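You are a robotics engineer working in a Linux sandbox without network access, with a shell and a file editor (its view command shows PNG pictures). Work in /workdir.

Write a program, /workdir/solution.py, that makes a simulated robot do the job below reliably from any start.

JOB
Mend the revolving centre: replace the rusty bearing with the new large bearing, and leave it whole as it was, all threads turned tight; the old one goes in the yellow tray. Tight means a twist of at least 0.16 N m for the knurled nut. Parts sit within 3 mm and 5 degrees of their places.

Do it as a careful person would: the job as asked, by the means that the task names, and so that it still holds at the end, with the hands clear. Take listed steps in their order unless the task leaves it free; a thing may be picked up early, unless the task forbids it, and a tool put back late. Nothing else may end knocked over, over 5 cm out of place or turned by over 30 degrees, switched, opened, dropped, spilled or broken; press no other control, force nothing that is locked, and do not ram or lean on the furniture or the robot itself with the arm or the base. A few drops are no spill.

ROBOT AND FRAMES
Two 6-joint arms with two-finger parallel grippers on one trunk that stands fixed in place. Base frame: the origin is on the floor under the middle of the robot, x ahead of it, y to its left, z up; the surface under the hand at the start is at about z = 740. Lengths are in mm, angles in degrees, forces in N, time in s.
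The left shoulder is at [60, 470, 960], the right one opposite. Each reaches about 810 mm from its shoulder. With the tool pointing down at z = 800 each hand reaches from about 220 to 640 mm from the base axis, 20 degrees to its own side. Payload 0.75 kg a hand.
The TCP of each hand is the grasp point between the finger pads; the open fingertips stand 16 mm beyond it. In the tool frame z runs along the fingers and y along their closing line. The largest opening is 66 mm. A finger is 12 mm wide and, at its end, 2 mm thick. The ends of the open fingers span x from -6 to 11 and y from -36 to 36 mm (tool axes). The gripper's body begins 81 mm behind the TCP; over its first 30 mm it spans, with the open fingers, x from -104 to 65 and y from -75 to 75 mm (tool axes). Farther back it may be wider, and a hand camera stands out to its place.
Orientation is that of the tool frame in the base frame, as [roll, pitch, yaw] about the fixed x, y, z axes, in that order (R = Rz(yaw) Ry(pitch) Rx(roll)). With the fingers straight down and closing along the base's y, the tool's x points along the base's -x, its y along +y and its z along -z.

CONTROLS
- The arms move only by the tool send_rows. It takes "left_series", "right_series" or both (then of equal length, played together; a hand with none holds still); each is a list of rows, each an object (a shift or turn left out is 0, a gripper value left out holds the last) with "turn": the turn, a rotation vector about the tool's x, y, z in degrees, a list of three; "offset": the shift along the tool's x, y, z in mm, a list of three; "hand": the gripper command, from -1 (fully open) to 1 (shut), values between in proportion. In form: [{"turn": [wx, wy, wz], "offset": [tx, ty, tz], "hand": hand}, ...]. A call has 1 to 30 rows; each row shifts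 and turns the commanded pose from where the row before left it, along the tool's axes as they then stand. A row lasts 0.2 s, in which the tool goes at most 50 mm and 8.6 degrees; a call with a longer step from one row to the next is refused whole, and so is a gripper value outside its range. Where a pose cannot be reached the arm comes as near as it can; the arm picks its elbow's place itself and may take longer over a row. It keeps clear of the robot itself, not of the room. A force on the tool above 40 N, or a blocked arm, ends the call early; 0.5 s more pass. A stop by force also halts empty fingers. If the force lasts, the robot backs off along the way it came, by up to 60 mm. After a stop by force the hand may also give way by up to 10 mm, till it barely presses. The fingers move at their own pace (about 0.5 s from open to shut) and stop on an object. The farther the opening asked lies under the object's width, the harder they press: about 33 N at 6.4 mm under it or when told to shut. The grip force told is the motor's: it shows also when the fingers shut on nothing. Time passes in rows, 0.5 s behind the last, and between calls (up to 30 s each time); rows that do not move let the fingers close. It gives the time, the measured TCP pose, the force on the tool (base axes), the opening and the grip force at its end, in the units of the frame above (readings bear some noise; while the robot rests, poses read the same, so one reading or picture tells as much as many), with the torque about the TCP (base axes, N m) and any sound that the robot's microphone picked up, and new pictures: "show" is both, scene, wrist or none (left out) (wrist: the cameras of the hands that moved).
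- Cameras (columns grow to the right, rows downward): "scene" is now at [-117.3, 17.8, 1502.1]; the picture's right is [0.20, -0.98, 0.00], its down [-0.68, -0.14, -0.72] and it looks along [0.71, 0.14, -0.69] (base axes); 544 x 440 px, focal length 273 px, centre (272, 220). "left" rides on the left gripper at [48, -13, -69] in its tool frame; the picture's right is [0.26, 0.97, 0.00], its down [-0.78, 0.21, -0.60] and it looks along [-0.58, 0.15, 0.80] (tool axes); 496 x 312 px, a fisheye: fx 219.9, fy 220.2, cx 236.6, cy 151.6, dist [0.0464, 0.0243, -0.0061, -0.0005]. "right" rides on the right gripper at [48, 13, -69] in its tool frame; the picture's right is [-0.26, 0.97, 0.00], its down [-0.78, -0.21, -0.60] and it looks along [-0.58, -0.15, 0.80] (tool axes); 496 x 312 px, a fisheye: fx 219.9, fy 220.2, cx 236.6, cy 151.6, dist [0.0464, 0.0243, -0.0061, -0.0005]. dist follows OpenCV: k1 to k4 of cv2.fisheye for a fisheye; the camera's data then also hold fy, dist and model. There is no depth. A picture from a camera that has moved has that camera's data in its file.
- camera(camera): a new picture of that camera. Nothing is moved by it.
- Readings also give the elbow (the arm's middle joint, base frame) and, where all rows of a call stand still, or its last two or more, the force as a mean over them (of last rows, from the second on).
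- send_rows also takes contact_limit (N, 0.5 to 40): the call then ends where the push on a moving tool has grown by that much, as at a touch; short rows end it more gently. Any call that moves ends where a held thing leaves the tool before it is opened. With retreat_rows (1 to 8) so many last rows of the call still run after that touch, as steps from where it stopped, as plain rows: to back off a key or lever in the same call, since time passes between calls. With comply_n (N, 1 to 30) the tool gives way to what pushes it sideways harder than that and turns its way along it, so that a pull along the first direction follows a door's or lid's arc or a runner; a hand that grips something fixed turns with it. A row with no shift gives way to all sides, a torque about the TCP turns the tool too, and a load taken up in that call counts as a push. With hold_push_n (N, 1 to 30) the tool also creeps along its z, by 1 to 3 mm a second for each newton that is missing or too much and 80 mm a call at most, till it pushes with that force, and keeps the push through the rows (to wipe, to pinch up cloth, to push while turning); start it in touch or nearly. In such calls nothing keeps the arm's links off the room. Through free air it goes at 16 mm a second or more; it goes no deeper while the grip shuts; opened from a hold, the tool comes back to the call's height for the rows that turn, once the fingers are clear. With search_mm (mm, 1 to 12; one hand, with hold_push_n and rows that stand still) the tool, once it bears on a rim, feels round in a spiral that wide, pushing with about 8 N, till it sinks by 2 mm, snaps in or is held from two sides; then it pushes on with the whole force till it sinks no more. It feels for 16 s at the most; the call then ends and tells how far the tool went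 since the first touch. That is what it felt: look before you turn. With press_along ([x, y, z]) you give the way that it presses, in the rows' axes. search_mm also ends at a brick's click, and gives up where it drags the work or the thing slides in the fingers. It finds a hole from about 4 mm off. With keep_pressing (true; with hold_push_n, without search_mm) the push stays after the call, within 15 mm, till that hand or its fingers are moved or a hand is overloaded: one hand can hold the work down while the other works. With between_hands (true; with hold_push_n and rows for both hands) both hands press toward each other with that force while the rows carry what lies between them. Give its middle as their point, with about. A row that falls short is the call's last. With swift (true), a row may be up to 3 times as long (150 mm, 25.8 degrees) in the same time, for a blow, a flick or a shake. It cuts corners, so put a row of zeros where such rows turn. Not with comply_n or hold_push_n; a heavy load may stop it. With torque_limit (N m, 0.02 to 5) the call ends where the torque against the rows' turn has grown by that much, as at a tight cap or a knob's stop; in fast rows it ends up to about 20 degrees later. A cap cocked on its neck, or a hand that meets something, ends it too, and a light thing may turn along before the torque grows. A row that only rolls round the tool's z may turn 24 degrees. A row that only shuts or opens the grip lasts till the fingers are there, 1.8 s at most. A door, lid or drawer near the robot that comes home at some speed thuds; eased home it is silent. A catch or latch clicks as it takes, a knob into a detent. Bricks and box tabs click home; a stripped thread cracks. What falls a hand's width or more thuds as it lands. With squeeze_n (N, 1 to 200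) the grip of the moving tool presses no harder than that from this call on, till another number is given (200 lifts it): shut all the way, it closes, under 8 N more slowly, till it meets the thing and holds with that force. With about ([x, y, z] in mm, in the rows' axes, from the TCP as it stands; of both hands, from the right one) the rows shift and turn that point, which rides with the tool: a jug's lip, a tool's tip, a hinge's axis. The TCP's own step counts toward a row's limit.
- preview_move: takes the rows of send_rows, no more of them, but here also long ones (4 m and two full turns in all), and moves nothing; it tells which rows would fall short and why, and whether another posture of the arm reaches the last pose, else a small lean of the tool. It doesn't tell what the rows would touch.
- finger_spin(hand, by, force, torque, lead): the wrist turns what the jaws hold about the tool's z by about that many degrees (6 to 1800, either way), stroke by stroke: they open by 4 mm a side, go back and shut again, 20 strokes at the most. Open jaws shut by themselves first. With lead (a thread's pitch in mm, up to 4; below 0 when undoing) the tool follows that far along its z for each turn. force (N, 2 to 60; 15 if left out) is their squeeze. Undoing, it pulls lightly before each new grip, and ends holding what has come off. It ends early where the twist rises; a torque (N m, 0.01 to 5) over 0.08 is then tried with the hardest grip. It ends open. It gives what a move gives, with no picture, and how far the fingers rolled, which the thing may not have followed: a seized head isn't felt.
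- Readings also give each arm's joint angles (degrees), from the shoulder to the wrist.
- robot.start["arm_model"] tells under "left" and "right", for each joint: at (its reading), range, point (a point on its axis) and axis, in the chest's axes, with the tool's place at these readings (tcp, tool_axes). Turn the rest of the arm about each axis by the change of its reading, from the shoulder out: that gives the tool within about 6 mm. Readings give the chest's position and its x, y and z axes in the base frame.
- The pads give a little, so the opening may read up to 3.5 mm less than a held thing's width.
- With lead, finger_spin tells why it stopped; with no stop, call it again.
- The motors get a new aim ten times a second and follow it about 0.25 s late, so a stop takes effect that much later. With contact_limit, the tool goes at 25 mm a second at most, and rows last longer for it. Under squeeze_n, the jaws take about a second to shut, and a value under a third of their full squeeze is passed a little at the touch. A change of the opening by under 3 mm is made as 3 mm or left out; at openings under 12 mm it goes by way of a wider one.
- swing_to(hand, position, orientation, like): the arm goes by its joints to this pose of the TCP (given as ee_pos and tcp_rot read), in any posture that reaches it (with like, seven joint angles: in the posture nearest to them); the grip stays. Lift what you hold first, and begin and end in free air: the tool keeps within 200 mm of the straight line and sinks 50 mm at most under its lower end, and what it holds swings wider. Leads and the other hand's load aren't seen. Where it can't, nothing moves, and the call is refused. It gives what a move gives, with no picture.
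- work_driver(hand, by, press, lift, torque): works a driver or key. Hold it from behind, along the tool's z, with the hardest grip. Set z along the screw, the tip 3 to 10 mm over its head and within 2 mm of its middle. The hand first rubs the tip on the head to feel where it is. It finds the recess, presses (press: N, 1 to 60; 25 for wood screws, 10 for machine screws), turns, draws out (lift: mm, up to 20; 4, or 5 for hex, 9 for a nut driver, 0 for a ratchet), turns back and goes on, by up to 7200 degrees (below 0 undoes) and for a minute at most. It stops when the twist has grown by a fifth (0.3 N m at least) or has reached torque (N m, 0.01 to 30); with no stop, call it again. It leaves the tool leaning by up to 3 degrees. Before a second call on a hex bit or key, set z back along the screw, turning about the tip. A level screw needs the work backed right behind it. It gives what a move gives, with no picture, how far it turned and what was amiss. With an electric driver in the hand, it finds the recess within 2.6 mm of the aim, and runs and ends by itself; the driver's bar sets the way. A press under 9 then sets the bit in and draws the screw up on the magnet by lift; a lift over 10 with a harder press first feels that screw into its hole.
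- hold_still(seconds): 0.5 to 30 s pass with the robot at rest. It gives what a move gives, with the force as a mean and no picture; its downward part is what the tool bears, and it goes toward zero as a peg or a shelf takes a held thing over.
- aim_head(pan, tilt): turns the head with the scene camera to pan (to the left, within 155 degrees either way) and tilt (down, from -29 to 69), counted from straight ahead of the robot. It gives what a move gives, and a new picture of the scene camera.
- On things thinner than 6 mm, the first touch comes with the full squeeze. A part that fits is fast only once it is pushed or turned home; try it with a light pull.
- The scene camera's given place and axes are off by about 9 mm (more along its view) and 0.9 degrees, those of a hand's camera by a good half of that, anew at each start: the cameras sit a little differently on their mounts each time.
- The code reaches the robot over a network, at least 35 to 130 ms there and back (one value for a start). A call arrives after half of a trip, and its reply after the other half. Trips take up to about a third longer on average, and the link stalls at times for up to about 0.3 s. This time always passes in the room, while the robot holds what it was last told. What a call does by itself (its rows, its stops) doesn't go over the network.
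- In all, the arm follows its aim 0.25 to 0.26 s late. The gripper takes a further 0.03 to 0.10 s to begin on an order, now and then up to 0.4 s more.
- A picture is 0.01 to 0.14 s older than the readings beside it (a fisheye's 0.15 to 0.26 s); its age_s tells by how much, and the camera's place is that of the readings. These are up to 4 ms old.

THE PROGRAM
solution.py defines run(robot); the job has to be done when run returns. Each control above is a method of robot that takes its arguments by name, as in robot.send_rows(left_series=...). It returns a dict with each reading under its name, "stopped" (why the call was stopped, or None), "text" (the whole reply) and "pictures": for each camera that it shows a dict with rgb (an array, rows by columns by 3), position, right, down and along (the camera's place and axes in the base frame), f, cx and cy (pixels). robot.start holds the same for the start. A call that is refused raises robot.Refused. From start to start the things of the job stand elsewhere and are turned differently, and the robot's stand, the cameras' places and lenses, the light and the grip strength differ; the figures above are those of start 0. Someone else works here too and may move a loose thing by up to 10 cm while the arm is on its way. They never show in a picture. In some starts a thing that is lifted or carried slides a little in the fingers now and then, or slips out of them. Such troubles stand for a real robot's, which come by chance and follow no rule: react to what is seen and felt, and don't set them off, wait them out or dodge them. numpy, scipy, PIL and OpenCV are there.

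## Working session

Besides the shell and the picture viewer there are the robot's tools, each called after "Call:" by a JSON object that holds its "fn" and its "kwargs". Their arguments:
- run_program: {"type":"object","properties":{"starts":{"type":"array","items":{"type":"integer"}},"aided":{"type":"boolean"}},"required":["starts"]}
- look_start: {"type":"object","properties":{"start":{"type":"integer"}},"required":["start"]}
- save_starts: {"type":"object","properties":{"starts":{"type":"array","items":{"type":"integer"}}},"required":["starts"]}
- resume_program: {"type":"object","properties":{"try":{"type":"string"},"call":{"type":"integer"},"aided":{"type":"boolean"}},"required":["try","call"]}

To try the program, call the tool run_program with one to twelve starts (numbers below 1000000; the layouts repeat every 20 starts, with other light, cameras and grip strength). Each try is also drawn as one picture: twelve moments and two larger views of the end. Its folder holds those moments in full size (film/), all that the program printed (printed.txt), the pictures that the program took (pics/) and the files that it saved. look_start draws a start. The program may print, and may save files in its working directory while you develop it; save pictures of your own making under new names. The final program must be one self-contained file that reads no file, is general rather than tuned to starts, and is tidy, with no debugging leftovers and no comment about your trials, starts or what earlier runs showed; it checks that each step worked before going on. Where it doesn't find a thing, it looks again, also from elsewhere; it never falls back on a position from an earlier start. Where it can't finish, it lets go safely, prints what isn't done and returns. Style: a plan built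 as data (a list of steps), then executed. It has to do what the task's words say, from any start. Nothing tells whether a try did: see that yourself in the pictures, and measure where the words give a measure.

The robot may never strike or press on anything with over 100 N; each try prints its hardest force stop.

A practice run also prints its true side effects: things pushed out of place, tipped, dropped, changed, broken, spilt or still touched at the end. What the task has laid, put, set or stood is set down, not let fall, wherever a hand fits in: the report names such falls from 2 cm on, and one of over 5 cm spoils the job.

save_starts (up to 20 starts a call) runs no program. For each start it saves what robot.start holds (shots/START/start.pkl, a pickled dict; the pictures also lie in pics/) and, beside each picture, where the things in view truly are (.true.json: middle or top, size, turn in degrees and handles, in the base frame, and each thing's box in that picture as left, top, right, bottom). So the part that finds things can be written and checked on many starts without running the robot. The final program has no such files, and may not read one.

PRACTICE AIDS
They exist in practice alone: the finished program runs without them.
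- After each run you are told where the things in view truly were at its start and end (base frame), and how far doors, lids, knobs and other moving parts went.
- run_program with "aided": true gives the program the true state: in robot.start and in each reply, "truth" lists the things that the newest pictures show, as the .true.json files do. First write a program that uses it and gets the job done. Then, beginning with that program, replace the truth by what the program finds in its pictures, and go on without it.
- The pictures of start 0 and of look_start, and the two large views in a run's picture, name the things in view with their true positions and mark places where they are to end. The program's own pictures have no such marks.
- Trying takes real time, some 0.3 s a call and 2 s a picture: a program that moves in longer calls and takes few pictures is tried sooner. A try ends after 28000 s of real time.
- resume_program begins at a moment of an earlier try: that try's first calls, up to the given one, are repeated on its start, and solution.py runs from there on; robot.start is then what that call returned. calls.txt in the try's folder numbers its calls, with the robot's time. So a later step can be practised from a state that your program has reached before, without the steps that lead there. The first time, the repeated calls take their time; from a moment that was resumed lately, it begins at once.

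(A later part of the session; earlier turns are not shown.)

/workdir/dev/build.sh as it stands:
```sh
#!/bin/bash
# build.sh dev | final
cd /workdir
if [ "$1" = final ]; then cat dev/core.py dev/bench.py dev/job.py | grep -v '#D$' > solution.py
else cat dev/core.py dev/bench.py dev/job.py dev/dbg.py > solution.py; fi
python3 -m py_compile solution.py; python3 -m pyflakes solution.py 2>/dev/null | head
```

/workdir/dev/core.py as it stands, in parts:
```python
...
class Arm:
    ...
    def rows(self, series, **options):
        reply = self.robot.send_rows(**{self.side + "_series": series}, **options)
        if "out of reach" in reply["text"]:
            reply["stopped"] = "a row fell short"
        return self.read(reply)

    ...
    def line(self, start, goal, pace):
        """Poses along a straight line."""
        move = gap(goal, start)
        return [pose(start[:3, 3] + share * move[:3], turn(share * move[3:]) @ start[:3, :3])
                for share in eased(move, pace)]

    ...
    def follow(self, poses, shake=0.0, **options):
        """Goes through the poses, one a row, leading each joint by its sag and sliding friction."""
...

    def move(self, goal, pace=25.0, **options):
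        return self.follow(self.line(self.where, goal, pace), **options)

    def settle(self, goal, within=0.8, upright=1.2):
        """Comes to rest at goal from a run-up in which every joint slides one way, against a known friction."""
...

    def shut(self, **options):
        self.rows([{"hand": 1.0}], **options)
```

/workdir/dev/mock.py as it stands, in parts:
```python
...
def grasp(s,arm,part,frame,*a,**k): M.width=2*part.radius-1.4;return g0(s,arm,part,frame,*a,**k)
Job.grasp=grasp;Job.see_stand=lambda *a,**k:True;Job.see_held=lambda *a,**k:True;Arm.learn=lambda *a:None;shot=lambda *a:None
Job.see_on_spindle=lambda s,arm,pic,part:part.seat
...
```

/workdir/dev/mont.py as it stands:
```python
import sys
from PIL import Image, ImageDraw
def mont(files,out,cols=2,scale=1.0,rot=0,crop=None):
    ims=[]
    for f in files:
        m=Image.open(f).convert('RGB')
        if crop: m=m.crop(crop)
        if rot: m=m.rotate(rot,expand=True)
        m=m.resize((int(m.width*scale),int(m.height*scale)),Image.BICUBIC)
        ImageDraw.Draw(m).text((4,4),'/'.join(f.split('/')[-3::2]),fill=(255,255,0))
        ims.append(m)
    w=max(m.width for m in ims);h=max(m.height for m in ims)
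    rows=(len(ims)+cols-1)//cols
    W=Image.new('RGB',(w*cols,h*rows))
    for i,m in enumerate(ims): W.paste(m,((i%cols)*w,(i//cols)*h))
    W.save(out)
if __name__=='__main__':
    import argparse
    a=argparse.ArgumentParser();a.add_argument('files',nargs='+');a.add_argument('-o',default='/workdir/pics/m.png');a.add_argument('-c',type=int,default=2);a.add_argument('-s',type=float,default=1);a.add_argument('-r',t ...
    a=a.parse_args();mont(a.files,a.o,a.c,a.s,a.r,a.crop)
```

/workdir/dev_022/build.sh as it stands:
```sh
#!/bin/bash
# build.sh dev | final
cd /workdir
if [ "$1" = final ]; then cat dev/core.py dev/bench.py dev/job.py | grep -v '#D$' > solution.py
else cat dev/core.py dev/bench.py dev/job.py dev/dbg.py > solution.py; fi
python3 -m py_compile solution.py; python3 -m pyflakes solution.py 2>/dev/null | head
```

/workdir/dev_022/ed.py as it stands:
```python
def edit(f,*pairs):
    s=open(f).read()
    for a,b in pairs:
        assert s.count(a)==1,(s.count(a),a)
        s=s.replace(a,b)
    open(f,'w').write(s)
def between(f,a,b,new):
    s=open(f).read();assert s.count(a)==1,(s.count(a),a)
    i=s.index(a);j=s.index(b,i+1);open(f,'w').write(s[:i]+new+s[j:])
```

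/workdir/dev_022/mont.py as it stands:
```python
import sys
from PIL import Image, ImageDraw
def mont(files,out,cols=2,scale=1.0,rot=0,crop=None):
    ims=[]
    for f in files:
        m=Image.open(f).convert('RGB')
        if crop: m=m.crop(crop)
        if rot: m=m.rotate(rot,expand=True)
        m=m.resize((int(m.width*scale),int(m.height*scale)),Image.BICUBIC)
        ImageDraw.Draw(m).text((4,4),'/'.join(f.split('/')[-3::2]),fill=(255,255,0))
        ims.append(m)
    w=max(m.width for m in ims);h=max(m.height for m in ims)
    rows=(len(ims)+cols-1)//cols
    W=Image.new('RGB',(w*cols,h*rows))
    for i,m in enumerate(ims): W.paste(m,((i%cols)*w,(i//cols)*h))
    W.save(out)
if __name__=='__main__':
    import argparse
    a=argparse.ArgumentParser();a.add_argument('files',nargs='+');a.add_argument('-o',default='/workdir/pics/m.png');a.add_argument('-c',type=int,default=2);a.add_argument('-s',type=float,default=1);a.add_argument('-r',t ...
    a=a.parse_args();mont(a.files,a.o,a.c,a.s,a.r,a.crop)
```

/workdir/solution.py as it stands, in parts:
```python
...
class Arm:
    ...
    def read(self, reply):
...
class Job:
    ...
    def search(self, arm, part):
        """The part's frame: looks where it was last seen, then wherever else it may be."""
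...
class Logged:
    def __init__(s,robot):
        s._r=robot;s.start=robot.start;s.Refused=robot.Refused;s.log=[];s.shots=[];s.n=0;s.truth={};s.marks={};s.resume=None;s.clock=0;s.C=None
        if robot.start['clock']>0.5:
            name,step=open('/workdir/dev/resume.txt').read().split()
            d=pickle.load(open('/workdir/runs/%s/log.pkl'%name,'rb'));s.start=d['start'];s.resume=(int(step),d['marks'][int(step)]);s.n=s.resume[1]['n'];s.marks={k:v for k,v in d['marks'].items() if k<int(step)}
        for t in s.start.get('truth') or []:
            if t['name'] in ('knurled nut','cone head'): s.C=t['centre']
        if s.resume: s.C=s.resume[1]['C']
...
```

View /workdir/runs/042_start272/film.png

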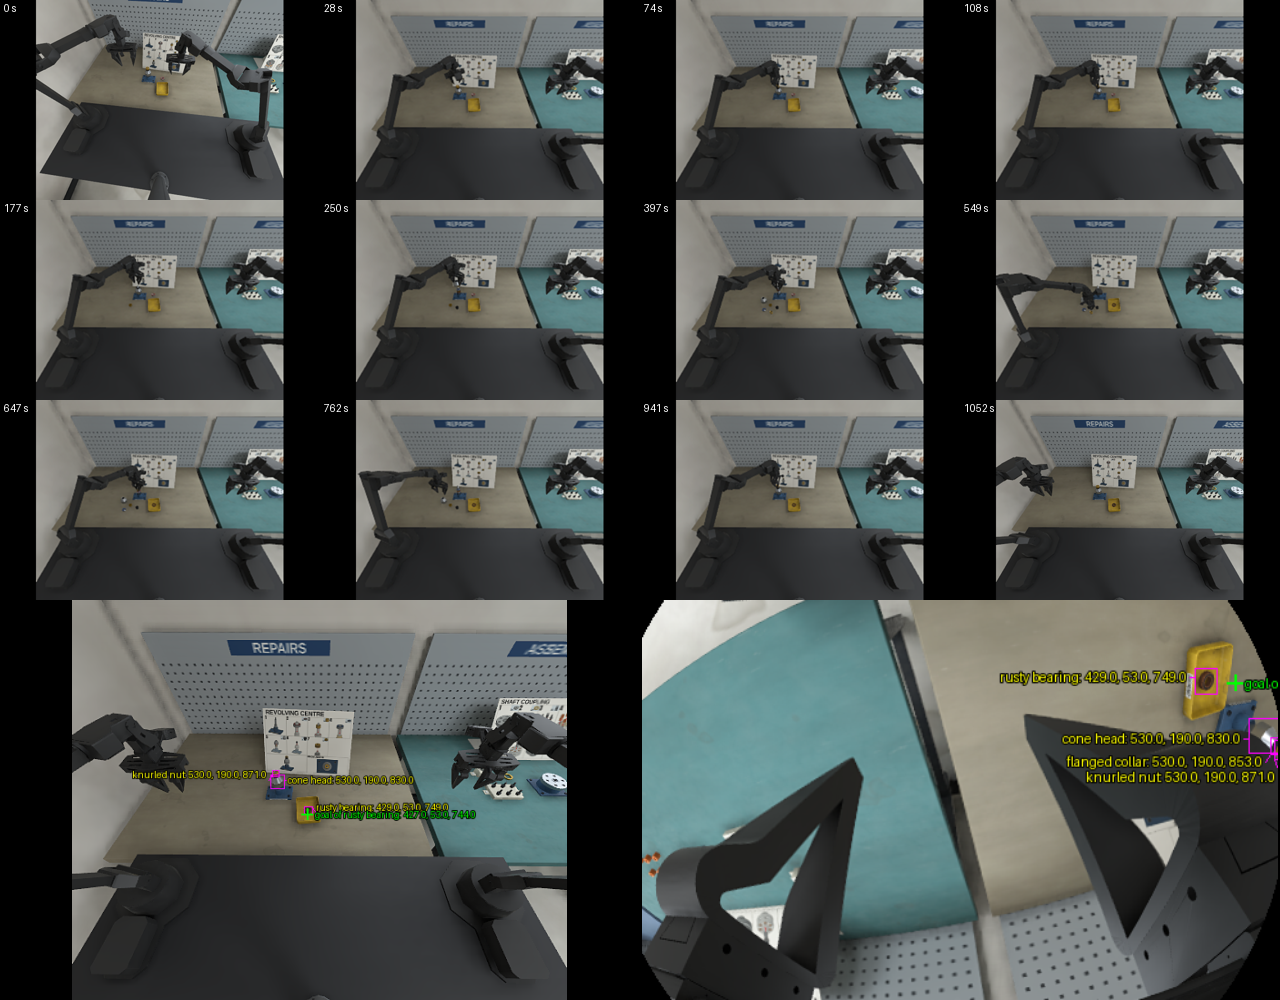

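```bash
cd /workdir; sed -i 's/Arm.learn=lambda \*a:None/Arm.learn=lambda *a:True/' dev/mock.py; python3 dev/mock.py $(seq 20 39) 2>&1 | tail -24 | cut -c1-150; bash dev/build.sh final; grep -nE 'say\(|FITS|shot\(|truth|open\(|pickle|#D|checkpoint|scores' solution.py; awk 'length>120' solution.py; wc -l solution.py; grep -n '#' solution.py | cut -c1-140; cp solution.py dev/final_043.py; python3 - <<'E'
import ast,re
s=open('/workdir/solution.py').read()
t=ast.parse(s)
names=set()
for n in ast.walk(t):
    if isinstance(n,(ast.FunctionDef,ast.ClassDef)): names.add(n.name)
    if isinstance(n,ast.Assign):
        for x in n.targets:
            for y in ast.walk(x):
                if isinstance(y,ast.Name) and y.id.isupper(): names.add(y.id)
                if isinstance(y,ast.Attribute): names.add(y.attr)
print('unused:',[n for n in names if len(re.findall(r'\b'+n+r'\b',s))<2])
for n in names:
    if len(re.findall(r'[.\s(]'+n+r'\(',s))==1 and re.search(r'def '+n+r'\(',s): print('once',n,end='; ')
E
```

```text
20 t852 cpu10 elbow24 j5 32 knu>l[-112   64] fla>l[-64 112] con>l[-160  128] sma>l[-144    0] bra>l[-192   48] rus>l[-208 -112] PICK rus r lean0 j45 [
21 t696 cpu12 elbow25 j5 27 knu>l[-102   88] fla>l[-134   24] con>l[-38 136] sma>l[-198   56] bra>l[-118  152] rus>l[ -92 -121] PICK lar l lean9 j45 [
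22 t738 cpu11 elbow25 j5 30 knu>l[-114   76] fla>l[-66 124] con>l[-162  140] sma>l[ -2 140] bra>l[-82 188] rus>l[-138  -63] PICK lar l lean30 j45 [-22
23 t693 cpu10 elbow25 j5 27 knu>l[-106   70] fla>l[-58 118] con>l[-138  -10] sma>l[-106  166] bra>l[-170   86] rus>l[-151 -155] PICK lar l lean3 j45 [
24 t640 cpu15 elbow25 j5 27 knu>l[-100   80] fla>l[-52 128] con>l[-148    0] sma>l[ 12 144] bra>l[-52 192] rus>l[ -53 -187]
25 t823 cpu11 elbow24 j5 30 knu>l[-100   90] fla>l[-36 122] con>l[-132   10] sma>l[-132  154] bra>l[-180   74] rus>l[-164  -70] PICK rus r lean0 j45 [
26 t799 cpu10 elbow24 j5 33 knu>l[-102   80] fla>l[-54 128] con>l[-150  144] sma>l[-166   48] bra>l[ 10 128] rus>l[-166  -64] PICK rus r lean0 j45 [-0
27 t773 cpu9 elbow24 j5 29 knu>l[-106   96] fla>l[-42 128] con>l[-186   80] sma>l[-138  160] bra>l[-154    0] rus>l[-154  -80] PICK rus r lean0 j45 [-
28 t708 cpu11 elbow24 j5 27 knu>l[-100   82] fla>l[-132   18] con>l[-36 130] sma>l[-116  -62] bra>l[ 44 130] rus>l[-132 -142] PICK rus r lean0 j45 [-0
29 t832 cpu17 elbow24 j5 31 knu>r[-106  -96] fla>r[ -42 -128] con>r[-154 -160] sma>r[ -74 -192] bra>r[  22 -128] rus>r[   6 -192] PICK rus r lean3 j45
30 t720 cpu11 elbow24 j5 30 knu>l[-98  90] fla>l[-130   26] con>l[-34 138] sma>l[ 46 154] bra>l[-130  -38] rus>l[-114 -118] PICK rus r lean0 j45 [-0. 
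31 t847 cpu7 elbow24 j5 34 knu>l[-106   86] fla>l[-42 118] con>l[-106  166] sma>l[-26 182] bra>l[-170  102] rus>l[-138    6] PICK rus r lean0 j45 [-0.
32 t711 cpu7 elbow25 j5 29 knu>l[-116   56] fla>l[-100  120] con>l[-180  104] sma>l[-148   -8] bra>l[-36 120] rus>l[-102 -133] PICK lar l lean15 j45 [
33 t712 cpu10 elbow24 j5 28 knu>l[-100   86] fla>l[-52 134] con>l[-132    6] sma>l[ 12 150] bra>l[-36 198] rus>l[-148 -154] PICK rus r lean0 j45 [-0. 
34 t797 cpu9 elbow24 j5 29 knu>l[-94  94] fla>l[-158   62] con>l[-30 142] sma>l[-126  158] bra>l[-190  126] rus>l[-158  -66] PICK rus r lean0 j45 [-0.
35 t641 cpu13 elbow25 j5 27 knu>l[-128   32] fla>l[-64 112] con>l[ 16 128] sma>l[-16 208] bra>l[96 96] rus>l[ -44 -194]
36 t778 cpu10 elbow24 j5 25 knu>l[-130  110] fla>l[-66 126] con>l[-194   46] sma>l[-130  -34] bra>l[ -2 126] rus>l[-210  -50] PICK rus r lean27 j45 [-
37 t789 cpu10 elbow24 j5 28 knu>l[-122   92] fla>l[-74 140] con>l[  6 140] sma>l[-154  156] bra>l[-74 204] rus>l[-138   -4] PICK rus r lean0 j45 [-0. 
38 t709 cpu11 elbow24 j5 27 knu>l[-112   62] fla>l[-80 126] con>l[-128  -18] sma>l[  0 126] bra>l[-48 190] rus>l[-128 -130] PICK rus r lean0 j45 [-0. 
39 t729 cpu14 elbow24 j5 28 knu>l[-106   78] fla>l[-58 126] con>l[-138   -2] sma>l[  6 142] bra>l[-74 190] rus>l[-154 -114] PICK rus r lean0 j45 [-0. 
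1995 solution.py
23:# ---------------------------------------------------------------- geometry
93:# ---------------------------------------------------------------- pictures
131:# ---------------------------------------------------------------- edge models
266:# ---------------------------------------------------------------- fitting models to a picture
406:# ---------------------------------------------------------------- one arm
447:        self.limits[4, 0] = 0  # the wrist never passes through its straight posture
473:    # kinematics
587:    # readings
613:    # learning from pictures
660:    # moving
777:# ---------------------------------------------------------------- colours seen from above
779:# Colours relative to the table's: log of red over blue, of green over both, and of brightness.
922:# ---------------------------------------------------------------- the things of the job
1078:# ---------------------------------------------------------------- the job
1088:# Views for calibrating an arm: the hand's swerve, the camera's distance and the fingers' opening.
1091:# Twists as the wrist reads them, with about 0.1 N m of its own friction: a tight nut, and one that is at its stop.
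1094:# Ways in which a fallen part may rest: the headings to try, and how loosely they hold.
1137:    # seeing
1404:    # moving about
1451:    # holding
1505:    # choosing arms and spots; a carrier is an arm with the lean of its hand
1571:    # on the table
1685:    # on the spindle
1769:    # the nut
1849:    # steps
unused: []
once upright; once run; once wooden; once pivot; once discard; once rank; once miss; once fasten; once move; once survey; once shoulder; once remove; once base; once mount; once recover; 
```

```bash
cd /workdir; grep -n '\.move(\|\.shut(\|go_to(.*=\|def go\b\|def go(' dev/job.py dev/core.py dev/dbg.py dev/mock.py | cut -c1-160; grep -n 'fill_of\|\.tips\|\.waist\|\.lying\|\.colour\|\.information\|\.weight\b' solution.py | wc -l
```

```text
dev/job.py:384:    def go(self, arm, poses, **options):
dev/job.py:407:        arm.shut()
dev/job.py:435:            arm.shut()
dev/job.py:694:            self.go_to(arm, self.at_axis(part.entry), 3, shake=1.0)
dev/job.py:775:            self.go_to(arm, self.at_axis(THREAD_START - 3, place=place), 1.2, shake=1.0)
dev/dbg.py:136:        say('    INJECT drop',job.foot(arm));arm.open_to(50);arm.shut();job.check_grip(arm)
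17
```

```bash
cd /workdir; cat > /tmp/e.py <<'E'
import sys; sys.path.insert(0,'/workdir/dev')
from ed import *
edit('/workdir/dev/core.py',('''    def move(self, goal, pace=25.0, **options):
        return self.follow(self.line(self.where, goal, pace), **options)

''',''),('''    def shut(self, **options):
        self.rows([{"hand": 1.0}], **options)''','''    def shut(self):
        self.rows([{"hand": 1.0}])'''))
E
python3 /tmp/e.py; python3 dev/mock.py 20 29 | cut -c1-80; bash dev/build.sh final; cp solution.py dev/final_043.py; grep -c '#D' solution.py; ls dev/plan.txt dev/faults.txt
```

```text
20 t852 cpu11 elbow24 j5 32 knu>l[-112   64] fla>l[-64 112] con>l[-160  128] sma
29 t832 cpu16 elbow24 j5 31 knu>r[-106  -96] fla>r[ -42 -128] con>r[-154 -160] s
0
ls: cannot access 'dev/plan.txt': No such file or directory
ls: cannot access 'dev/faults.txt': No such file or directory
```

Call:
{"fn": "run_program", "kwargs": {"starts": [400,401,402,403,404,405,406,407,408,409,410,411]}}

```text
start 400: the program ran to its end; ended at 1181 s after 631 calls; force stops 0; side effects: none; picture: runs/043_start400/film.png
truly, at the start (base frame, mm): large bearing middle [541.0, 14.0, 745.0], turned 93.0 degrees; cone head middle [530.0, 140.0, 829.0], turned -90.0 degrees; flanged collar middle [530.0, 140.0, 852.0], turned -90.0 degrees; knurled nut middle [530.0, 140.0, 871.0], turned -90.0 degrees; scrap tray top [451.0, -113.0, 744.0], turned -55.0 degrees; yellow tray middle [451.0, -113.0, 752.0], turned -55.0 degrees
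truly, at the end (base frame, mm): cone head middle [530.0, 140.0, 830.0], turned -90.0 degrees; flanged collar middle [530.0, 140.0, 853.0], turned -91.0 degrees; knurled nut middle [530.0, 140.0, 871.0], turned 18.0 degrees; rusty bearing middle [455.0, -108.0, 749.0], turned -138.0 degrees; scrap tray top [452.0, -113.0, 744.0], turned -55.0 degrees
discard: the rusty bearing has left the fingers
mount: the small bearing has left the fingers

start 401: the program ran to its end; ended at 1031 s after 531 calls; force stops 0; side effects: none; picture: runs/043_start401/film.png
truly, at the start (base frame, mm): large bearing middle [531.0, 57.0, 745.0], turned 49.0 degrees; cone head middle [480.0, 140.0, 829.0], turned -90.0 degrees; knurled nut middle [480.0, 140.0, 871.0], turned -90.0 degrees; scrap tray top [386.0, 19.0, 744.0], turned -157.0 degrees; yellow tray middle [386.0, 19.0, 752.0], turned -157.0 degrees
truly, at the end (base frame, mm): cone head middle [480.0, 140.0, 830.0], turned -90.0 degrees; flanged collar middle [480.0, 140.0, 853.0], turned -93.0 degrees; knurled nut middle [480.0, 140.0, 871.0], turned 140.0 degrees; rusty bearing middle [391.0, 15.0, 749.0], turned -109.0 degrees; scrap tray top [386.0, 18.0, 744.0], turned -157.0 degrees

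start 402: the program ran to its end; ended at 1044 s after 535 calls; force stops 0; side effects: none; picture: runs/043_start402/film.png
truly, at the start (base frame, mm): large bearing middle [568.0, 30.0, 745.0], turned -21.0 degrees; cone head middle [480.0, 90.0, 829.0], turned -90.0 degrees; knurled nut middle [480.0, 90.0, 871.0], turned -90.0 degrees; scrap tray top [342.0, 26.0, 744.0], turned -27.0 degrees; yellow tray middle [342.0, 26.0, 752.0], turned -27.0 degrees
truly, at the end (base frame, mm): cone head middle [480.0, 90.0, 830.0], turned -91.0 degrees; flanged collar middle [480.0, 90.0, 853.0], turned -91.0 degrees; knurled nut middle [480.0, 90.0, 871.0], turned 153.0 degrees; rusty bearing middle [344.0, 26.0, 749.0], turned -106.0 degrees; scrap tray top [343.0, 25.0, 744.0], turned -27.0 degrees

start 403: the program ran to its end; ended at 1149 s after 594 calls; force stops 0; side effects: none; picture: runs/043_start403/film.png
truly, at the start (base frame, mm): large bearing middle [481.0, 33.0, 745.0], turned -147.0 degrees; cone head middle [480.0, 140.0, 829.0], turned -90.0 degrees; flanged collar middle [480.0, 140.0, 852.0], turned -90.0 degrees; knurled nut middle [480.0, 140.0, 871.0], turned -90.0 degrees; scrap tray top [328.0, -17.0, 744.0], turned 9.0 degrees; yellow tray middle [328.0, -17.0, 752.0], turned 9.0 degrees
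truly, at the end (base frame, mm): cone head middle [480.0, 140.0, 830.0], turned -90.0 degrees; flanged collar middle [480.0, 140.0, 853.0], turned 92.0 degrees; knurled nut middle [480.0, 140.0, 871.0], turned 156.0 degrees; rusty bearing middle [329.0, -21.0, 749.0], turned -114.0 degrees; scrap tray top [331.0, -20.0, 744.0], turned 9.0 degrees
remove: the flanged collar has left the fingers

start 404: the program ran to its end; ended at 1037 s after 554 calls; force stops 0; side effects: none; picture: runs/043_start404/film.png
truly, at the start (base frame, mm): large bearing middle [364.0, 157.0, 745.0], turned -43.0 degrees; cone head middle [430.0, 140.0, 829.0], turned -90.0 degrees; flanged collar middle [430.0, 140.0, 852.0], turned -90.0 degrees; knurled nut middle [430.0, 140.0, 871.0], turned -90.0 degrees; scrap tray top [374.0, -47.0, 744.0], turned -109.0 degrees; yellow tray middle [374.0, -47.0, 752.0], turned -109.0 degrees; leaflet middle [741.0, 22.0, 873.0], turned -101.0 degrees
truly, at the end (base frame, mm): cone head middle [431.0, 140.0, 830.0], turned -101.0 degrees; flanged collar middle [430.0, 140.0, 853.0], turned -93.0 degrees; knurled nut middle [430.0, 140.0, 871.0], turned 153.0 degrees; rusty bearing middle [376.0, -45.0, 749.0], turned -115.0 degrees; scrap tray top [374.0, -47.0, 744.0], turned -109.0 degrees
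mount: the cone head is no longer where it was

start 405: the program ran to its end; ended at 1320 s after 682 calls; force stops 0; side effects: none; picture: runs/043_start405/film.png
truly, at the start (base frame, mm): large bearing middle [542.0, 16.0, 745.0], turned 157.0 degrees; cone head middle [480.0, 90.0, 829.0], turned -90.0 degrees; flanged collar middle [480.0, 90.0, 852.0], turned -90.0 degrees; knurled nut middle [480.0, 90.0, 871.0], turned -90.0 degrees; scrap tray top [333.0, -101.0, 744.0], turned 20.0 degrees; yellow tray middle [333.0, -101.0, 752.0], turned 20.0 degrees; leaflet middle [697.0, 0.0, 873.0], turned -90.0 degrees
truly, at the end (base frame, mm): cone head middle [480.0, 90.0, 830.0], turned -90.0 degrees; flanged collar middle [480.0, 90.0, 853.0], turned -122.0 degrees; knurled nut middle [480.0, 90.0, 871.0], turned 30.0 degrees; rusty bearing middle [336.0, -97.0, 749.0], turned -118.0 degrees; scrap tray top [333.0, -101.0, 744.0], turned 20.0 degrees; yellow tray middle [333.0, -101.0, 752.0], turned 20.0 degrees
mount: the flanged collar has left the fingers

start 406: the program ran to its end; ended at 1204 s after 619 calls; force stops 0; side effects: none; picture: runs/043_start406/film.png
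truly, at the start (base frame, mm): large bearing middle [373.0, 86.0, 745.0], turned -1.0 degrees; cone head middle [480.0, 90.0, 829.0], turned -90.0 degrees; flanged collar middle [480.0, 90.0, 852.0], turned -90.0 degrees; knurled nut middle [480.0, 90.0, 871.0], turned -90.0 degrees; scrap tray top [494.0, -94.0, 744.0], turned -102.0 degrees; yellow tray middle [494.0, -94.0, 752.0], turned -102.0 degrees
truly, at the end (base frame, mm): cone head middle [480.0, 90.0, 830.0], turned -98.0 degrees; flanged collar middle [480.0, 90.0, 853.0], turned -96.0 degrees; knurled nut middle [480.0, 90.0, 871.0], turned 16.0 degrees; rusty bearing middle [497.0, -91.0, 749.0], turned -132.0 degrees; scrap tray top [496.0, -92.0, 744.0], turned -102.0 degrees
mount: the brass spacer has left the fingers

start 407: the program ran to its end; ended at 1128 s after 573 calls; force stops 0; side effects: none; picture: runs/043_start407/film.png
truly, at the start (base frame, mm): large bearing middle [392.0, 118.0, 745.0], turned -49.0 degrees; cone head middle [480.0, 90.0, 829.0], turned -90.0 degrees; knurled nut middle [480.0, 90.0, 871.0], turned -90.0 degrees; scrap tray top [367.0, -184.0, 744.0], turned -119.0 degrees; yellow tray middle [367.0, -184.0, 752.0], turned -119.0 degrees
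truly, at the end (base frame, mm): cone head middle [480.0, 90.0, 830.0], turned -90.0 degrees; flanged collar middle [480.0, 90.0, 853.0], turned -91.0 degrees; knurled nut middle [480.0, 90.0, 871.0], turned 136.0 degrees; rusty bearing middle [368.0, -180.0, 749.0], turned -128.0 degrees; scrap tray top [367.0, -184.0, 744.0], turned -119.0 degrees; yellow tray middle [367.0, -184.0, 752.0], turned -119.0 degrees

start 408: the program ran to its end; ended at 1002 s after 548 calls; force stops 0; side effects: none; picture: runs/043_start408/film.png
truly, at the start (base frame, mm): large bearing middle [438.0, 102.0, 745.0], turned -23.0 degrees; cone head middle [430.0, 190.0, 829.0], turned -90.0 degrees; flanged collar middle [430.0, 190.0, 852.0], turned -90.0 degrees; knurled nut middle [430.0, 190.0, 871.0], turned -90.0 degrees; scrap tray top [409.0, -144.0, 744.0], turned -55.0 degrees; yellow tray middle [409.0, -144.0, 752.0], turned -55.0 degrees
truly, at the end (base frame, mm): cone head middle [431.0, 190.0, 830.0], turned -91.0 degrees; flanged collar middle [430.0, 190.0, 853.0], turned -91.0 degrees; knurled nut middle [430.0, 190.0, 871.0], turned 25.0 degrees; rusty bearing middle [412.0, -142.0, 749.0], turned -140.0 degrees; scrap tray top [409.0, -144.0, 744.0], turned -55.0 degrees; yellow tray middle [409.0, -144.0, 752.0], turned -55.0 degrees

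start 409: the program ran to its end; ended at 1228 s after 652 calls; force stops 0; side effects: none; picture: runs/043_start409/film.png
truly, at the start (base frame, mm): large bearing middle [354.0, -43.0, 745.0], turned -97.0 degrees; cone head middle [430.0, -10.0, 829.0], turned -90.0 degrees; flanged collar middle [430.0, -10.0, 852.0], turned -90.0 degrees; knurled nut middle [430.0, -10.0, 871.0], turned -90.0 degrees; scrap tray top [340.0, -328.0, 744.0], turned -106.0 degrees; yellow tray middle [340.0, -328.0, 752.0], turned -106.0 degrees
truly, at the end (base frame, mm): large bearing middle [430.0, -10.0, 813.0], turned -29.0 degrees; cone head middle [430.0, -10.0, 830.0], turned -90.0 degrees; flanged collar middle [430.0, -10.0, 853.0], turned -91.0 degrees; knurled nut middle [430.0, -10.0, 871.0], turned -8.0 degrees; rusty bearing middle [343.0, -325.0, 749.0], turned 130.0 degrees; scrap tray top [340.0, -328.0, 744.0], turned -106.0 degrees; yellow tray middle [340.0, -328.0, 752.0], turned -106.0 degrees

start 410: the program ran to its end; ended at 1053 s after 548 calls; force stops 0; side effects: none; picture: runs/043_start410/film.png
truly, at the start (base frame, mm): large bearing middle [400.0, 28.0, 745.0], turned -73.0 degrees; cone head middle [430.0, 140.0, 829.0], turned -90.0 degrees; flanged collar middle [430.0, 140.0, 852.0], turned -90.0 degrees; knurled nut middle [430.0, 140.0, 871.0], turned -90.0 degrees; scrap tray top [445.0, -140.0, 744.0], turned -68.0 degrees; yellow tray middle [445.0, -140.0, 752.0], turned -68.0 degrees; leaflet middle [643.0, 29.0, 873.0], turned -89.0 degrees
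truly, at the end (base frame, mm): cone head middle [430.0, 140.0, 830.0], turned -95.0 degrees; flanged collar middle [430.0, 140.0, 853.0], turned -91.0 degrees; knurled nut middle [430.0, 140.0, 871.0], turned 30.0 degrees; rusty bearing middle [448.0, -137.0, 749.0], turned -133.0 degrees; scrap tray top [445.0, -140.0, 744.0], turned -68.0 degrees; yellow tray middle [445.0, -140.0, 752.0], turned -68.0 degrees

start 411: the program ran to its end; ended at 1108 s after 586 calls; force stops 0; side effects: none; picture: runs/043_start411/film.png
truly, at the start (base frame, mm): large bearing middle [444.0, -50.0, 745.0], turned 169.0 degrees; cone head middle [430.0, 40.0, 829.0], turned -90.0 degrees; flanged collar middle [430.0, 40.0, 852.0], turned -90.0 degrees; knurled nut middle [430.0, 40.0, 871.0], turned -90.0 degrees; scrap tray top [554.0, -212.0, 744.0], turned -119.0 degrees; leaflet middle [645.0, 128.0, 873.0], turned -94.0 degrees; yellow tray middle [554.0, -212.0, 752.0], turned -119.0 degrees
truly, at the end (base frame, mm): cone head middle [430.0, 40.0, 830.0], turned -90.0 degrees; flanged collar middle [430.0, 40.0, 853.0], turned -90.0 degrees; knurled nut middle [430.0, 40.0, 871.0], turned 11.0 degrees; rusty bearing middle [556.0, -206.0, 749.0], turned -139.0 degrees; scrap tray top [554.0, -207.0, 744.0], turned -119.0 degrees; yellow tray middle [554.0, -207.0, 752.0], turned -119.0 degrees
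```

```bash
cd /workdir; python3 dev/mont.py -o /tmp/m.png -c 2 -s 0.75 --crop 0 600 1280 1000 runs/043_start400/film.png runs/043_start403/film.png runs/043_start405/film.png runs/043_start406/film.png; cat runs/043_start4*/printed.txt | sort | uniq -c
```

```text
      1 discard: the rusty bearing has left the fingers
      1 mount: the brass spacer has left the fingers
      1 mount: the cone head is no longer where it was
      1 mount: the flanged collar has left the fingers
      1 mount: the small bearing has left the fingers
      1 remove: the flanged collar has left the fingers
```

View /tmp/m.png

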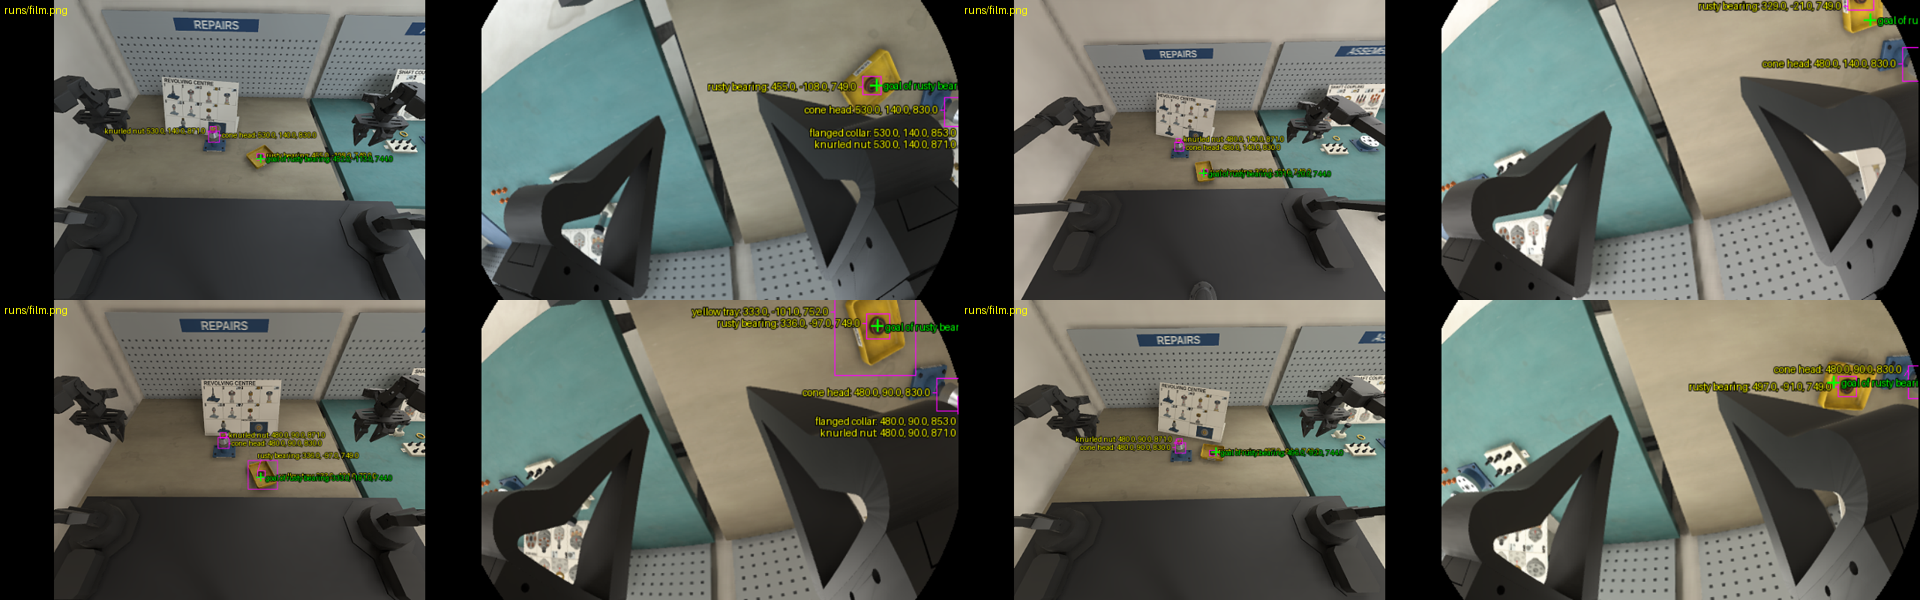

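Call:
{"fn": "run_program", "kwargs": {"starts": [412,413,414,415,416,417,418,419,420,429,436,442]}}

```text
start 412: the program ran to its end; ended at 1053 s after 578 calls; force stops 0; side effects: none; picture: runs/044_start412/film.png
truly, at the start (base frame, mm): large bearing middle [552.0, 65.0, 745.0], turned -41.0 degrees; cone head middle [530.0, 190.0, 829.0], turned -90.0 degrees; flanged collar middle [530.0, 190.0, 852.0], turned -90.0 degrees; knurled nut middle [530.0, 190.0, 871.0], turned -90.0 degrees; scrap tray top [426.0, 53.0, 744.0], turned 6.0 degrees; yellow tray middle [426.0, 53.0, 752.0], turned 6.0 degrees
truly, at the end (base frame, mm): cone head middle [530.0, 190.0, 830.0], turned -89.0 degrees; flanged collar middle [530.0, 190.0, 853.0], turned 121.0 degrees; knurled nut middle [530.0, 190.0, 871.0], turned -65.0 degrees; rusty bearing middle [429.0, 53.0, 749.0], turned -105.0 degrees; scrap tray top [426.0, 53.0, 744.0], turned 6.0 degrees
mount: the flanged collar has left the fingers

start 413: the program ran to its end; ended at 1053 s after 570 calls; force stops 0; side effects: none; picture: runs/044_start413/film.png
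truly, at the start (base frame, mm): large bearing middle [339.0, 41.0, 745.0], turned -173.0 degrees; cone head middle [430.0, 140.0, 829.0], turned -90.0 degrees; knurled nut middle [430.0, 140.0, 871.0], turned -90.0 degrees; scrap tray top [430.0, -193.0, 744.0], turned -91.0 degrees; yellow tray middle [430.0, -193.0, 752.0], turned -91.0 degrees; leaflet middle [661.0, 236.0, 873.0], turned -84.0 degrees
truly, at the end (base frame, mm): cone head middle [430.0, 140.0, 830.0], turned -91.0 degrees; flanged collar middle [430.0, 140.0, 853.0], turned -97.0 degrees; knurled nut middle [430.0, 140.0, 871.0], turned -80.0 degrees; rusty bearing middle [436.0, -189.0, 749.0], turned -147.0 degrees; scrap tray top [430.0, -193.0, 744.0], turned -91.0 degrees; yellow tray middle [430.0, -193.0, 752.0], turned -91.0 degrees; leaflet middle [661.0, 236.0, 873.0], turned -84.0 degrees
fasten: the knurled nut is no longer where it was

start 414: the program ran to its end; ended at 1061 s after 543 calls; force stops 0; side effects: none; picture: runs/044_start414/film.png
truly, at the start (base frame, mm): large bearing middle [369.0, 90.0, 745.0], turned -125.0 degrees; cone head middle [480.0, 90.0, 829.0], turned -90.0 degrees; flanged collar middle [480.0, 90.0, 852.0], turned -90.0 degrees; knurled nut middle [480.0, 90.0, 871.0], turned -90.0 degrees; scrap tray top [416.0, -180.0, 744.0], turned -128.0 degrees; yellow tray middle [416.0, -180.0, 752.0], turned -128.0 degrees; leaflet middle [682.0, 63.0, 873.0], turned -85.0 degrees
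truly, at the end (base frame, mm): cone head middle [480.0, 90.0, 830.0], turned -90.0 degrees; flanged collar middle [480.0, 90.0, 853.0], turned -90.0 degrees; knurled nut middle [480.0, 90.0, 871.0], turned 150.0 degrees; rusty bearing middle [421.0, -176.0, 749.0], turned -129.0 degrees; scrap tray top [416.0, -180.0, 744.0], turned -128.0 degrees; yellow tray middle [416.0, -180.0, 752.0], turned -128.0 degrees

start 415: the program ran to its end; ended at 1071 s after 573 calls; force stops 0; side effects: none; picture: runs/044_start415/film.png
truly, at the start (base frame, mm): large bearing middle [328.0, 136.0, 745.0], turned -54.0 degrees; cone head middle [430.0, 190.0, 829.0], turned -90.0 degrees; flanged collar middle [430.0, 190.0, 852.0], turned -90.0 degrees; knurled nut middle [430.0, 190.0, 871.0], turned -90.0 degrees; scrap tray top [379.0, -13.0, 744.0], turned -104.0 degrees; yellow tray middle [379.0, -13.0, 752.0], turned -104.0 degrees
truly, at the end (base frame, mm): cone head middle [430.0, 190.0, 830.0], turned -91.0 degrees; flanged collar middle [430.0, 190.0, 853.0], turned -91.0 degrees; knurled nut middle [430.0, 190.0, 871.0], turned -128.0 degrees; rusty bearing middle [381.0, -16.0, 749.0], turned -109.0 degrees; scrap tray top [380.0, -14.0, 744.0], turned -104.0 degrees
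fasten: the knurled nut is no longer where it was

start 416: the program ran to its end; ended at 1232 s after 647 calls; force stops 0; side effects: none; picture: runs/044_start416/film.png
truly, at the start (base frame, mm): large bearing middle [425.0, 185.0, 745.0], turned 48.0 degrees; cone head middle [530.0, 140.0, 829.0], turned -90.0 degrees; knurled nut middle [530.0, 140.0, 871.0], turned -90.0 degrees; scrap tray top [628.0, -110.0, 744.0], turned -99.0 degrees; yellow tray middle [628.0, -110.0, 752.0], turned -99.0 degrees; leaflet middle [791.0, 209.0, 873.0], turned -70.0 degrees
truly, at the end (base frame, mm): cone head middle [530.0, 140.0, 830.0], turned -91.0 degrees; flanged collar middle [530.0, 140.0, 853.0], turned -90.0 degrees; knurled nut middle [530.0, 140.0, 871.0], turned 13.0 degrees; rusty bearing middle [631.0, -106.0, 749.0], turned -126.0 degrees; scrap tray top [628.0, -110.0, 744.0], turned -99.0 degrees
remove: the knurled nut has left the fingers
mount: the large bearing has left the fingers
mount: the large bearing has left the fingers

start 417: the program ran to its end; ended at 1066 s after 561 calls; force stops 0; side effects: none; picture: runs/044_start417/film.png
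truly, at the start (base frame, mm): large bearing middle [376.0, 112.0, 745.0], turned 72.0 degrees; cone head middle [430.0, 40.0, 829.0], turned -90.0 degrees; knurled nut middle [430.0, 40.0, 871.0], turned -90.0 degrees; scrap tray top [381.0, -143.0, 744.0], turned -61.0 degrees; yellow tray middle [381.0, -143.0, 752.0], turned -61.0 degrees; leaflet middle [731.0, 117.0, 873.0], turned -98.0 degrees
truly, at the end (base frame, mm): cone head middle [430.0, 40.0, 830.0], turned -89.0 degrees; flanged collar middle [430.0, 40.0, 853.0], turned -89.0 degrees; knurled nut middle [430.0, 40.0, 871.0], turned -3.0 degrees; rusty bearing middle [383.0, -140.0, 749.0], turned -120.0 degrees; scrap tray top [381.0, -143.0, 744.0], turned -61.0 degrees; yellow tray middle [381.0, -143.0, 752.0], turned -61.0 degrees

start 418: the program ran to its end; ended at 1005 s after 547 calls; force stops 0; side effects: none; picture: runs/044_start418/film.png
truly, at the start (base frame, mm): large bearing middle [518.0, 160.0, 745.0], turned 96.0 degrees; cone head middle [430.0, 190.0, 829.0], turned -90.0 degrees; flanged collar middle [430.0, 190.0, 852.0], turned -90.0 degrees; knurled nut middle [430.0, 190.0, 871.0], turned -90.0 degrees; scrap tray top [429.0, -72.0, 744.0], turned -129.0 degrees; yellow tray middle [429.0, -72.0, 752.0], turned -129.0 degrees
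truly, at the end (base frame, mm): cone head middle [430.0, 190.0, 829.0], turned -92.0 degrees; flanged collar middle [430.0, 190.0, 852.0], turned -92.0 degrees; knurled nut middle [430.0, 190.0, 871.0], turned 9.0 degrees; rusty bearing middle [431.0, -68.0, 749.0], turned -137.0 degrees; scrap tray top [429.0, -72.0, 744.0], turned -129.0 degrees

start 419: the program ran to its end; ended at 1737 s after 779 calls; force stops 0; side effects: none; picture: runs/044_start419/film.png
truly, at the start (base frame, mm): large bearing middle [410.0, 7.0, 745.0], turned -116.0 degrees; cone head middle [480.0, 140.0, 829.0], turned -90.0 degrees; knurled nut middle [480.0, 140.0, 871.0], turned -90.0 degrees; scrap tray top [542.0, -119.0, 744.0], turned -69.0 degrees; yellow tray middle [542.0, -119.0, 752.0], turned -69.0 degrees
truly, at the end (base frame, mm): large bearing middle [410.0, 7.0, 745.0], turned -116.0 degrees; brass spacer middle [392.0, 321.0, 747.0], turned -77.0 degrees; small bearing middle [299.0, 191.0, 744.0], turned -105.0 degrees; cone head middle [345.0, 129.0, 764.0], turned -106.0 degrees; flanged collar middle [425.0, 259.0, 751.0], turned -82.0 degrees; knurled nut middle [378.0, 211.0, 747.0], turned 129.0 degrees; rusty bearing middle [335.0, 297.0, 745.0], turned -156.0 degrees; scrap tray top [542.0, -119.0, 744.0], turned -69.0 degrees
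remove: the cone head has left the fingers
discard: the rusty bearing has left the fingers
discard: no hand gets at the rusty bearing
discard: no hand gets at the rusty bearing
discard: no hand gets at the rusty bearing
discard: no hand gets at the rusty bearing
discard: no hand gets at the rusty bearing
discard: no hand gets at the rusty bearing
discard: the rusty bearing has left the fingers
not done: put the rusty bearing in the tray; fit the new large bearing; put back the brass spacer; put back the small bearing; put back the cone head; put back the flanged collar; screw the knurled nut tight

start 420: the program ran to its end; ended at 1216 s after 635 calls; force stops 0; side effects: none; picture: runs/044_start420/film.png
truly, at the start (base frame, mm): large bearing middle [541.0, 14.0, 745.0], turned 93.0 degrees; cone head middle [530.0, 140.0, 829.0], turned -90.0 degrees; flanged collar middle [530.0, 140.0, 852.0], turned -90.0 degrees; knurled nut middle [530.0, 140.0, 871.0], turned -90.0 degrees; scrap tray top [451.0, -113.0, 744.0], turned -55.0 degrees; yellow tray middle [451.0, -113.0, 752.0], turned -55.0 degrees; leaflet middle [713.0, 226.0, 873.0], turned -96.0 degrees
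truly, at the end (base frame, mm): cone head middle [530.0, 140.0, 830.0], turned -91.0 degrees; flanged collar middle [530.0, 140.0, 853.0], turned -91.0 degrees; knurled nut middle [530.0, 140.0, 871.0], turned 15.0 degrees; rusty bearing middle [451.0, -112.0, 749.0], turned -129.0 degrees; scrap tray top [452.0, -112.0, 744.0], turned -55.0 degrees
mount: the small bearing has left the fingers

start 429: the program ran to its end; ended at 1167 s after 589 calls; force stops 0; side effects: none; picture: runs/044_start429/film.png
truly, at the start (base frame, mm): large bearing middle [354.0, -43.0, 745.0], turned -97.0 degrees; cone head middle [430.0, -10.0, 829.0], turned -90.0 degrees; flanged collar middle [430.0, -10.0, 852.0], turned -90.0 degrees; knurled nut middle [430.0, -10.0, 871.0], turned -90.0 degrees; scrap tray top [340.0, -328.0, 744.0], turned -106.0 degrees; yellow tray middle [340.0, -328.0, 752.0], turned -106.0 degrees
truly, at the end (base frame, mm): large bearing middle [430.0, -10.0, 813.0], turned -29.0 degrees; cone head middle [430.0, -10.0, 830.0], turned -90.0 degrees; flanged collar middle [430.0, -10.0, 853.0], turned -92.0 degrees; knurled nut middle [430.0, -10.0, 871.0], turned 140.0 degrees; rusty bearing middle [346.0, -324.0, 749.0], turned 35.0 degrees; scrap tray top [340.0, -328.0, 744.0], turned -106.0 degrees; yellow tray middle [340.0, -328.0, 752.0], turned -106.0 degrees
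remove: the cone head has left the fingers
discard: the rusty bearing has left the fingers

start 436: the program ran to its end; ended at 1185 s after 648 calls; force stops 0; side effects: none; picture: runs/044_start436/film.png
truly, at the start (base frame, mm): large bearing middle [425.0, 185.0, 745.0], turned 48.0 degrees; cone head middle [530.0, 140.0, 829.0], turned -90.0 degrees; flanged collar middle [530.0, 140.0, 852.0], turned -90.0 degrees; knurled nut middle [530.0, 140.0, 871.0], turned -90.0 degrees; scrap tray top [628.0, -110.0, 744.0], turned -99.0 degrees; yellow tray middle [628.0, -110.0, 752.0], turned -99.0 degrees
truly, at the end (base frame, mm): cone head middle [530.0, 140.0, 830.0], turned -91.0 degrees; flanged collar middle [530.0, 140.0, 853.0], turned 39.0 degrees; knurled nut middle [530.0, 140.0, 871.0], turned 12.0 degrees; rusty bearing middle [633.0, -107.0, 749.0], turned -144.0 degrees; scrap tray top [628.0, -110.0, 744.0], turned -99.0 degrees
mount: the flanged collar is no longer where it was
fasten: the knurled nut has left the fingers

start 442: the program ran to its end; ended at 1007 s after 547 calls; force stops 0; side effects: none; picture: runs/044_start442/film.png
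truly, at the start (base frame, mm): large bearing middle [568.0, 31.0, 745.0], turned -21.0 degrees; cone head middle [480.0, 90.0, 829.0], turned -90.0 degrees; flanged collar middle [480.0, 90.0, 852.0], turned -90.0 degrees; knurled nut middle [480.0, 90.0, 871.0], turned -90.0 degrees; scrap tray top [342.0, 26.0, 744.0], turned -27.0 degrees; yellow tray middle [342.0, 26.0, 752.0], turned -27.0 degrees
truly, at the end (base frame, mm): cone head middle [480.0, 90.0, 830.0], turned -90.0 degrees; flanged collar middle [480.0, 90.0, 853.0], turned -91.0 degrees; knurled nut middle [480.0, 90.0, 871.0], turned 136.0 degrees; rusty bearing middle [344.0, 26.0, 749.0], turned -106.0 degrees; scrap tray top [342.0, 26.0, 744.0], turned -27.0 degrees
mount: the small bearing is no longer where it was
```

```bash
cd /workdir; ls runs/044_start419/pics | wc -l; grep -v send_rows runs/044_start419/calls.txt | awk '{printf "%s:%s:%s ",$1,$2,substr($4,1,3)}'; ls runs/044_start419/pics | grep png | tr '\n' ' '
```

```text
272
1:1.6:swi 2:3.5:swi 3:4.8:aim 4:4.9:cam 8:11.3:cam 12:16.5:cam 16:23.0:cam 20:29.8:cam 27:39.7:cam 34:49.6:cam 41:58.9:cam 49:70.7:cam 57:82.1:cam 64:91.5:cam 71:100.9:cam 78:110.1:cam 87:122.4:cam 95:140.4:cam 98:143.8:cam 106:158.3:cam 117:186.4:cam 120:189.2:cam 129:205.0:cam 145:250.4:swi 148:252.9:cam 152:263.0:cam 165:300.6:cam 168:304.2:cam 176:319.5:cam 189:358.0:cam 192:361.6:cam 202:383.8:cam 206:389.3:cam 210:395.6:cam 213:400.5:cam 218:412.5:cam 234:456.0:swi 237:459.4:cam 239:466.9:cam 242:474.2:cam 245:477.9:cam 249:487.1:cam 257:503.2:cam 261:513.3:cam 269:531.1:cam 272:541.1:cam 275:555.2:cam 279:566.0:cam 287:583.3:cam 290:591.7:cam 298:608.8:cam 303:621.0:cam 311:637.9:cam 314:646.2:cam 321:661.4:cam 325:671.4:cam 332:685.9:cam 335:694.2:cam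 344:714.7:cam 347:726.8:cam 352:739.1:cam 359:754.3:cam 362:762.4:cam 370:778.9:cam 374:788.9:cam 381:803.4:cam 384:811.6:cam 391:827.4:cam 395:838.0:cam 403:855.1:cam 406:863.4:cam 416:884.8:cam 419:897.2:cam 423:908.1:cam 430:922.8:cam 433:931.0:cam 441:948.4:cam 445:959.2:cam 452:974.4:cam 455:982.7:cam 464:1001.4:cam 469:1013.7:cam 476:1028.1:cam 479:1036.4:cam 489:1057.2:cam 492:1069.0:cam 496:1079.5:cam 503:1094.3:cam 506:1102.5:cam 515:1121.4:cam 520:1133.5:cam 528:1150.2:cam 531:1158.4:cam 539:1175.0:cam 543:1184.7:cam 550:1199.8:cam 553:1208.0:cam 563:1229.6:cam 566:1241.4:cam 571:1253.5:cam 578:1268.3:cam 581:1276.6:cam 588:1291.4:cam 592:1301.3:cam 599:1316.6:cam 602:1324.9:cam 609:1340.8:cam 613:1351.5:cam 622:1370.7:cam 625:1379.0:cam 636:1402.0:cam 639:1415.1:cam 643:1425.0:cam 650:1440.3:cam 653:1448.5:cam 661:1466.0:cam 665:1476.7:cam 672:1492.0:cam 675:1500.2:cam 683:1517.6:cam 688:1529.8:cam 695:1545.1:cam 698:1553.3:cam 707:1572.2:cam 710:1584.4:cam 714:1595.1:cam 721:1609.7:cam 724:1618.0:cam 732:1635.0:cam 737:1647.0:cam 744:1661.5:cam 747:1669.5:cam 755:1685.9:cam 759:1695.2:cam 766:1710.1:cam 772:1721.8:swi 775:1728.0:cam 778:1731.9:cam 000_left.png 000_right.png 000_scene.png 003_scene.png 004_scene.png 009_left.png 014_left.png 019_left.png 024_left.png 032_left.png 041_left.png 050_left.png 060_left.png 070_left.png 079_left.png 087_left.png 095_left.png 107_left.png 117_left.png 120_left.png 130_left.png 143_left.png 147_left.png 157_left.png 180_left.png 184_left.png 200_left.png 203_left.png 212_left.png 227_left.png 230_left.png 241_right.png 245_right.png 249_right.png 253_right.png 258_left.png 279_left.png 281_scene.png 284_left.png 287_left.png 291_left.png 300_left.png 304_left.png 313_left.png 316_left.png 320_left.png 324_left.png 332_left.png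 336_left.png 344_left.png 349_left.png 358_left.png 361_left.png 369_left.png 373_left.png 380_left.png 383_left.png 393_left.png 396_left.png 402_left.png 409_left.png 412_left.png 421_left.png 425_left.png 432_left.png 435_left.png 443_left.png 447_left.png 455_left.png 458_left.png 469_left.png 472_left.png 476_left.png 484_left.png 487_left.png 495_left.png 499_left.png 507_left.png 510_left.png 519_left.png 524_left.png 532_left.png 535_left.png 545_left.png 548_left.png 552_left.png 560_left.png 563_left.png 572_left.png 577_left.png 586_left.png 589_left.png 597_left.png 601_left.png 608_left.png 612_left.png 622_left.png 625_left.png 630_left.png 638_left.png 641_left.png 648_left.png 652_left.png 659_left.png 662_left.png 670_left.png 674_left.png 683_left.png 686_left.png 697_left.png 701_left.png 705_left.png 712_left.png 715_left.png 723_left.png 727_left.png 735_left.png 738_left.png 746_left.png 751_left.png 758_left.png 761_left.png 771_left.png 774_left.png 778_left.png 785_left.png 788_left.png 796_left.png 801_left.png 809_left.png 812_left.png 820_left.png 824_left.png 831_left.png 840_left.png 843_left.png 
```

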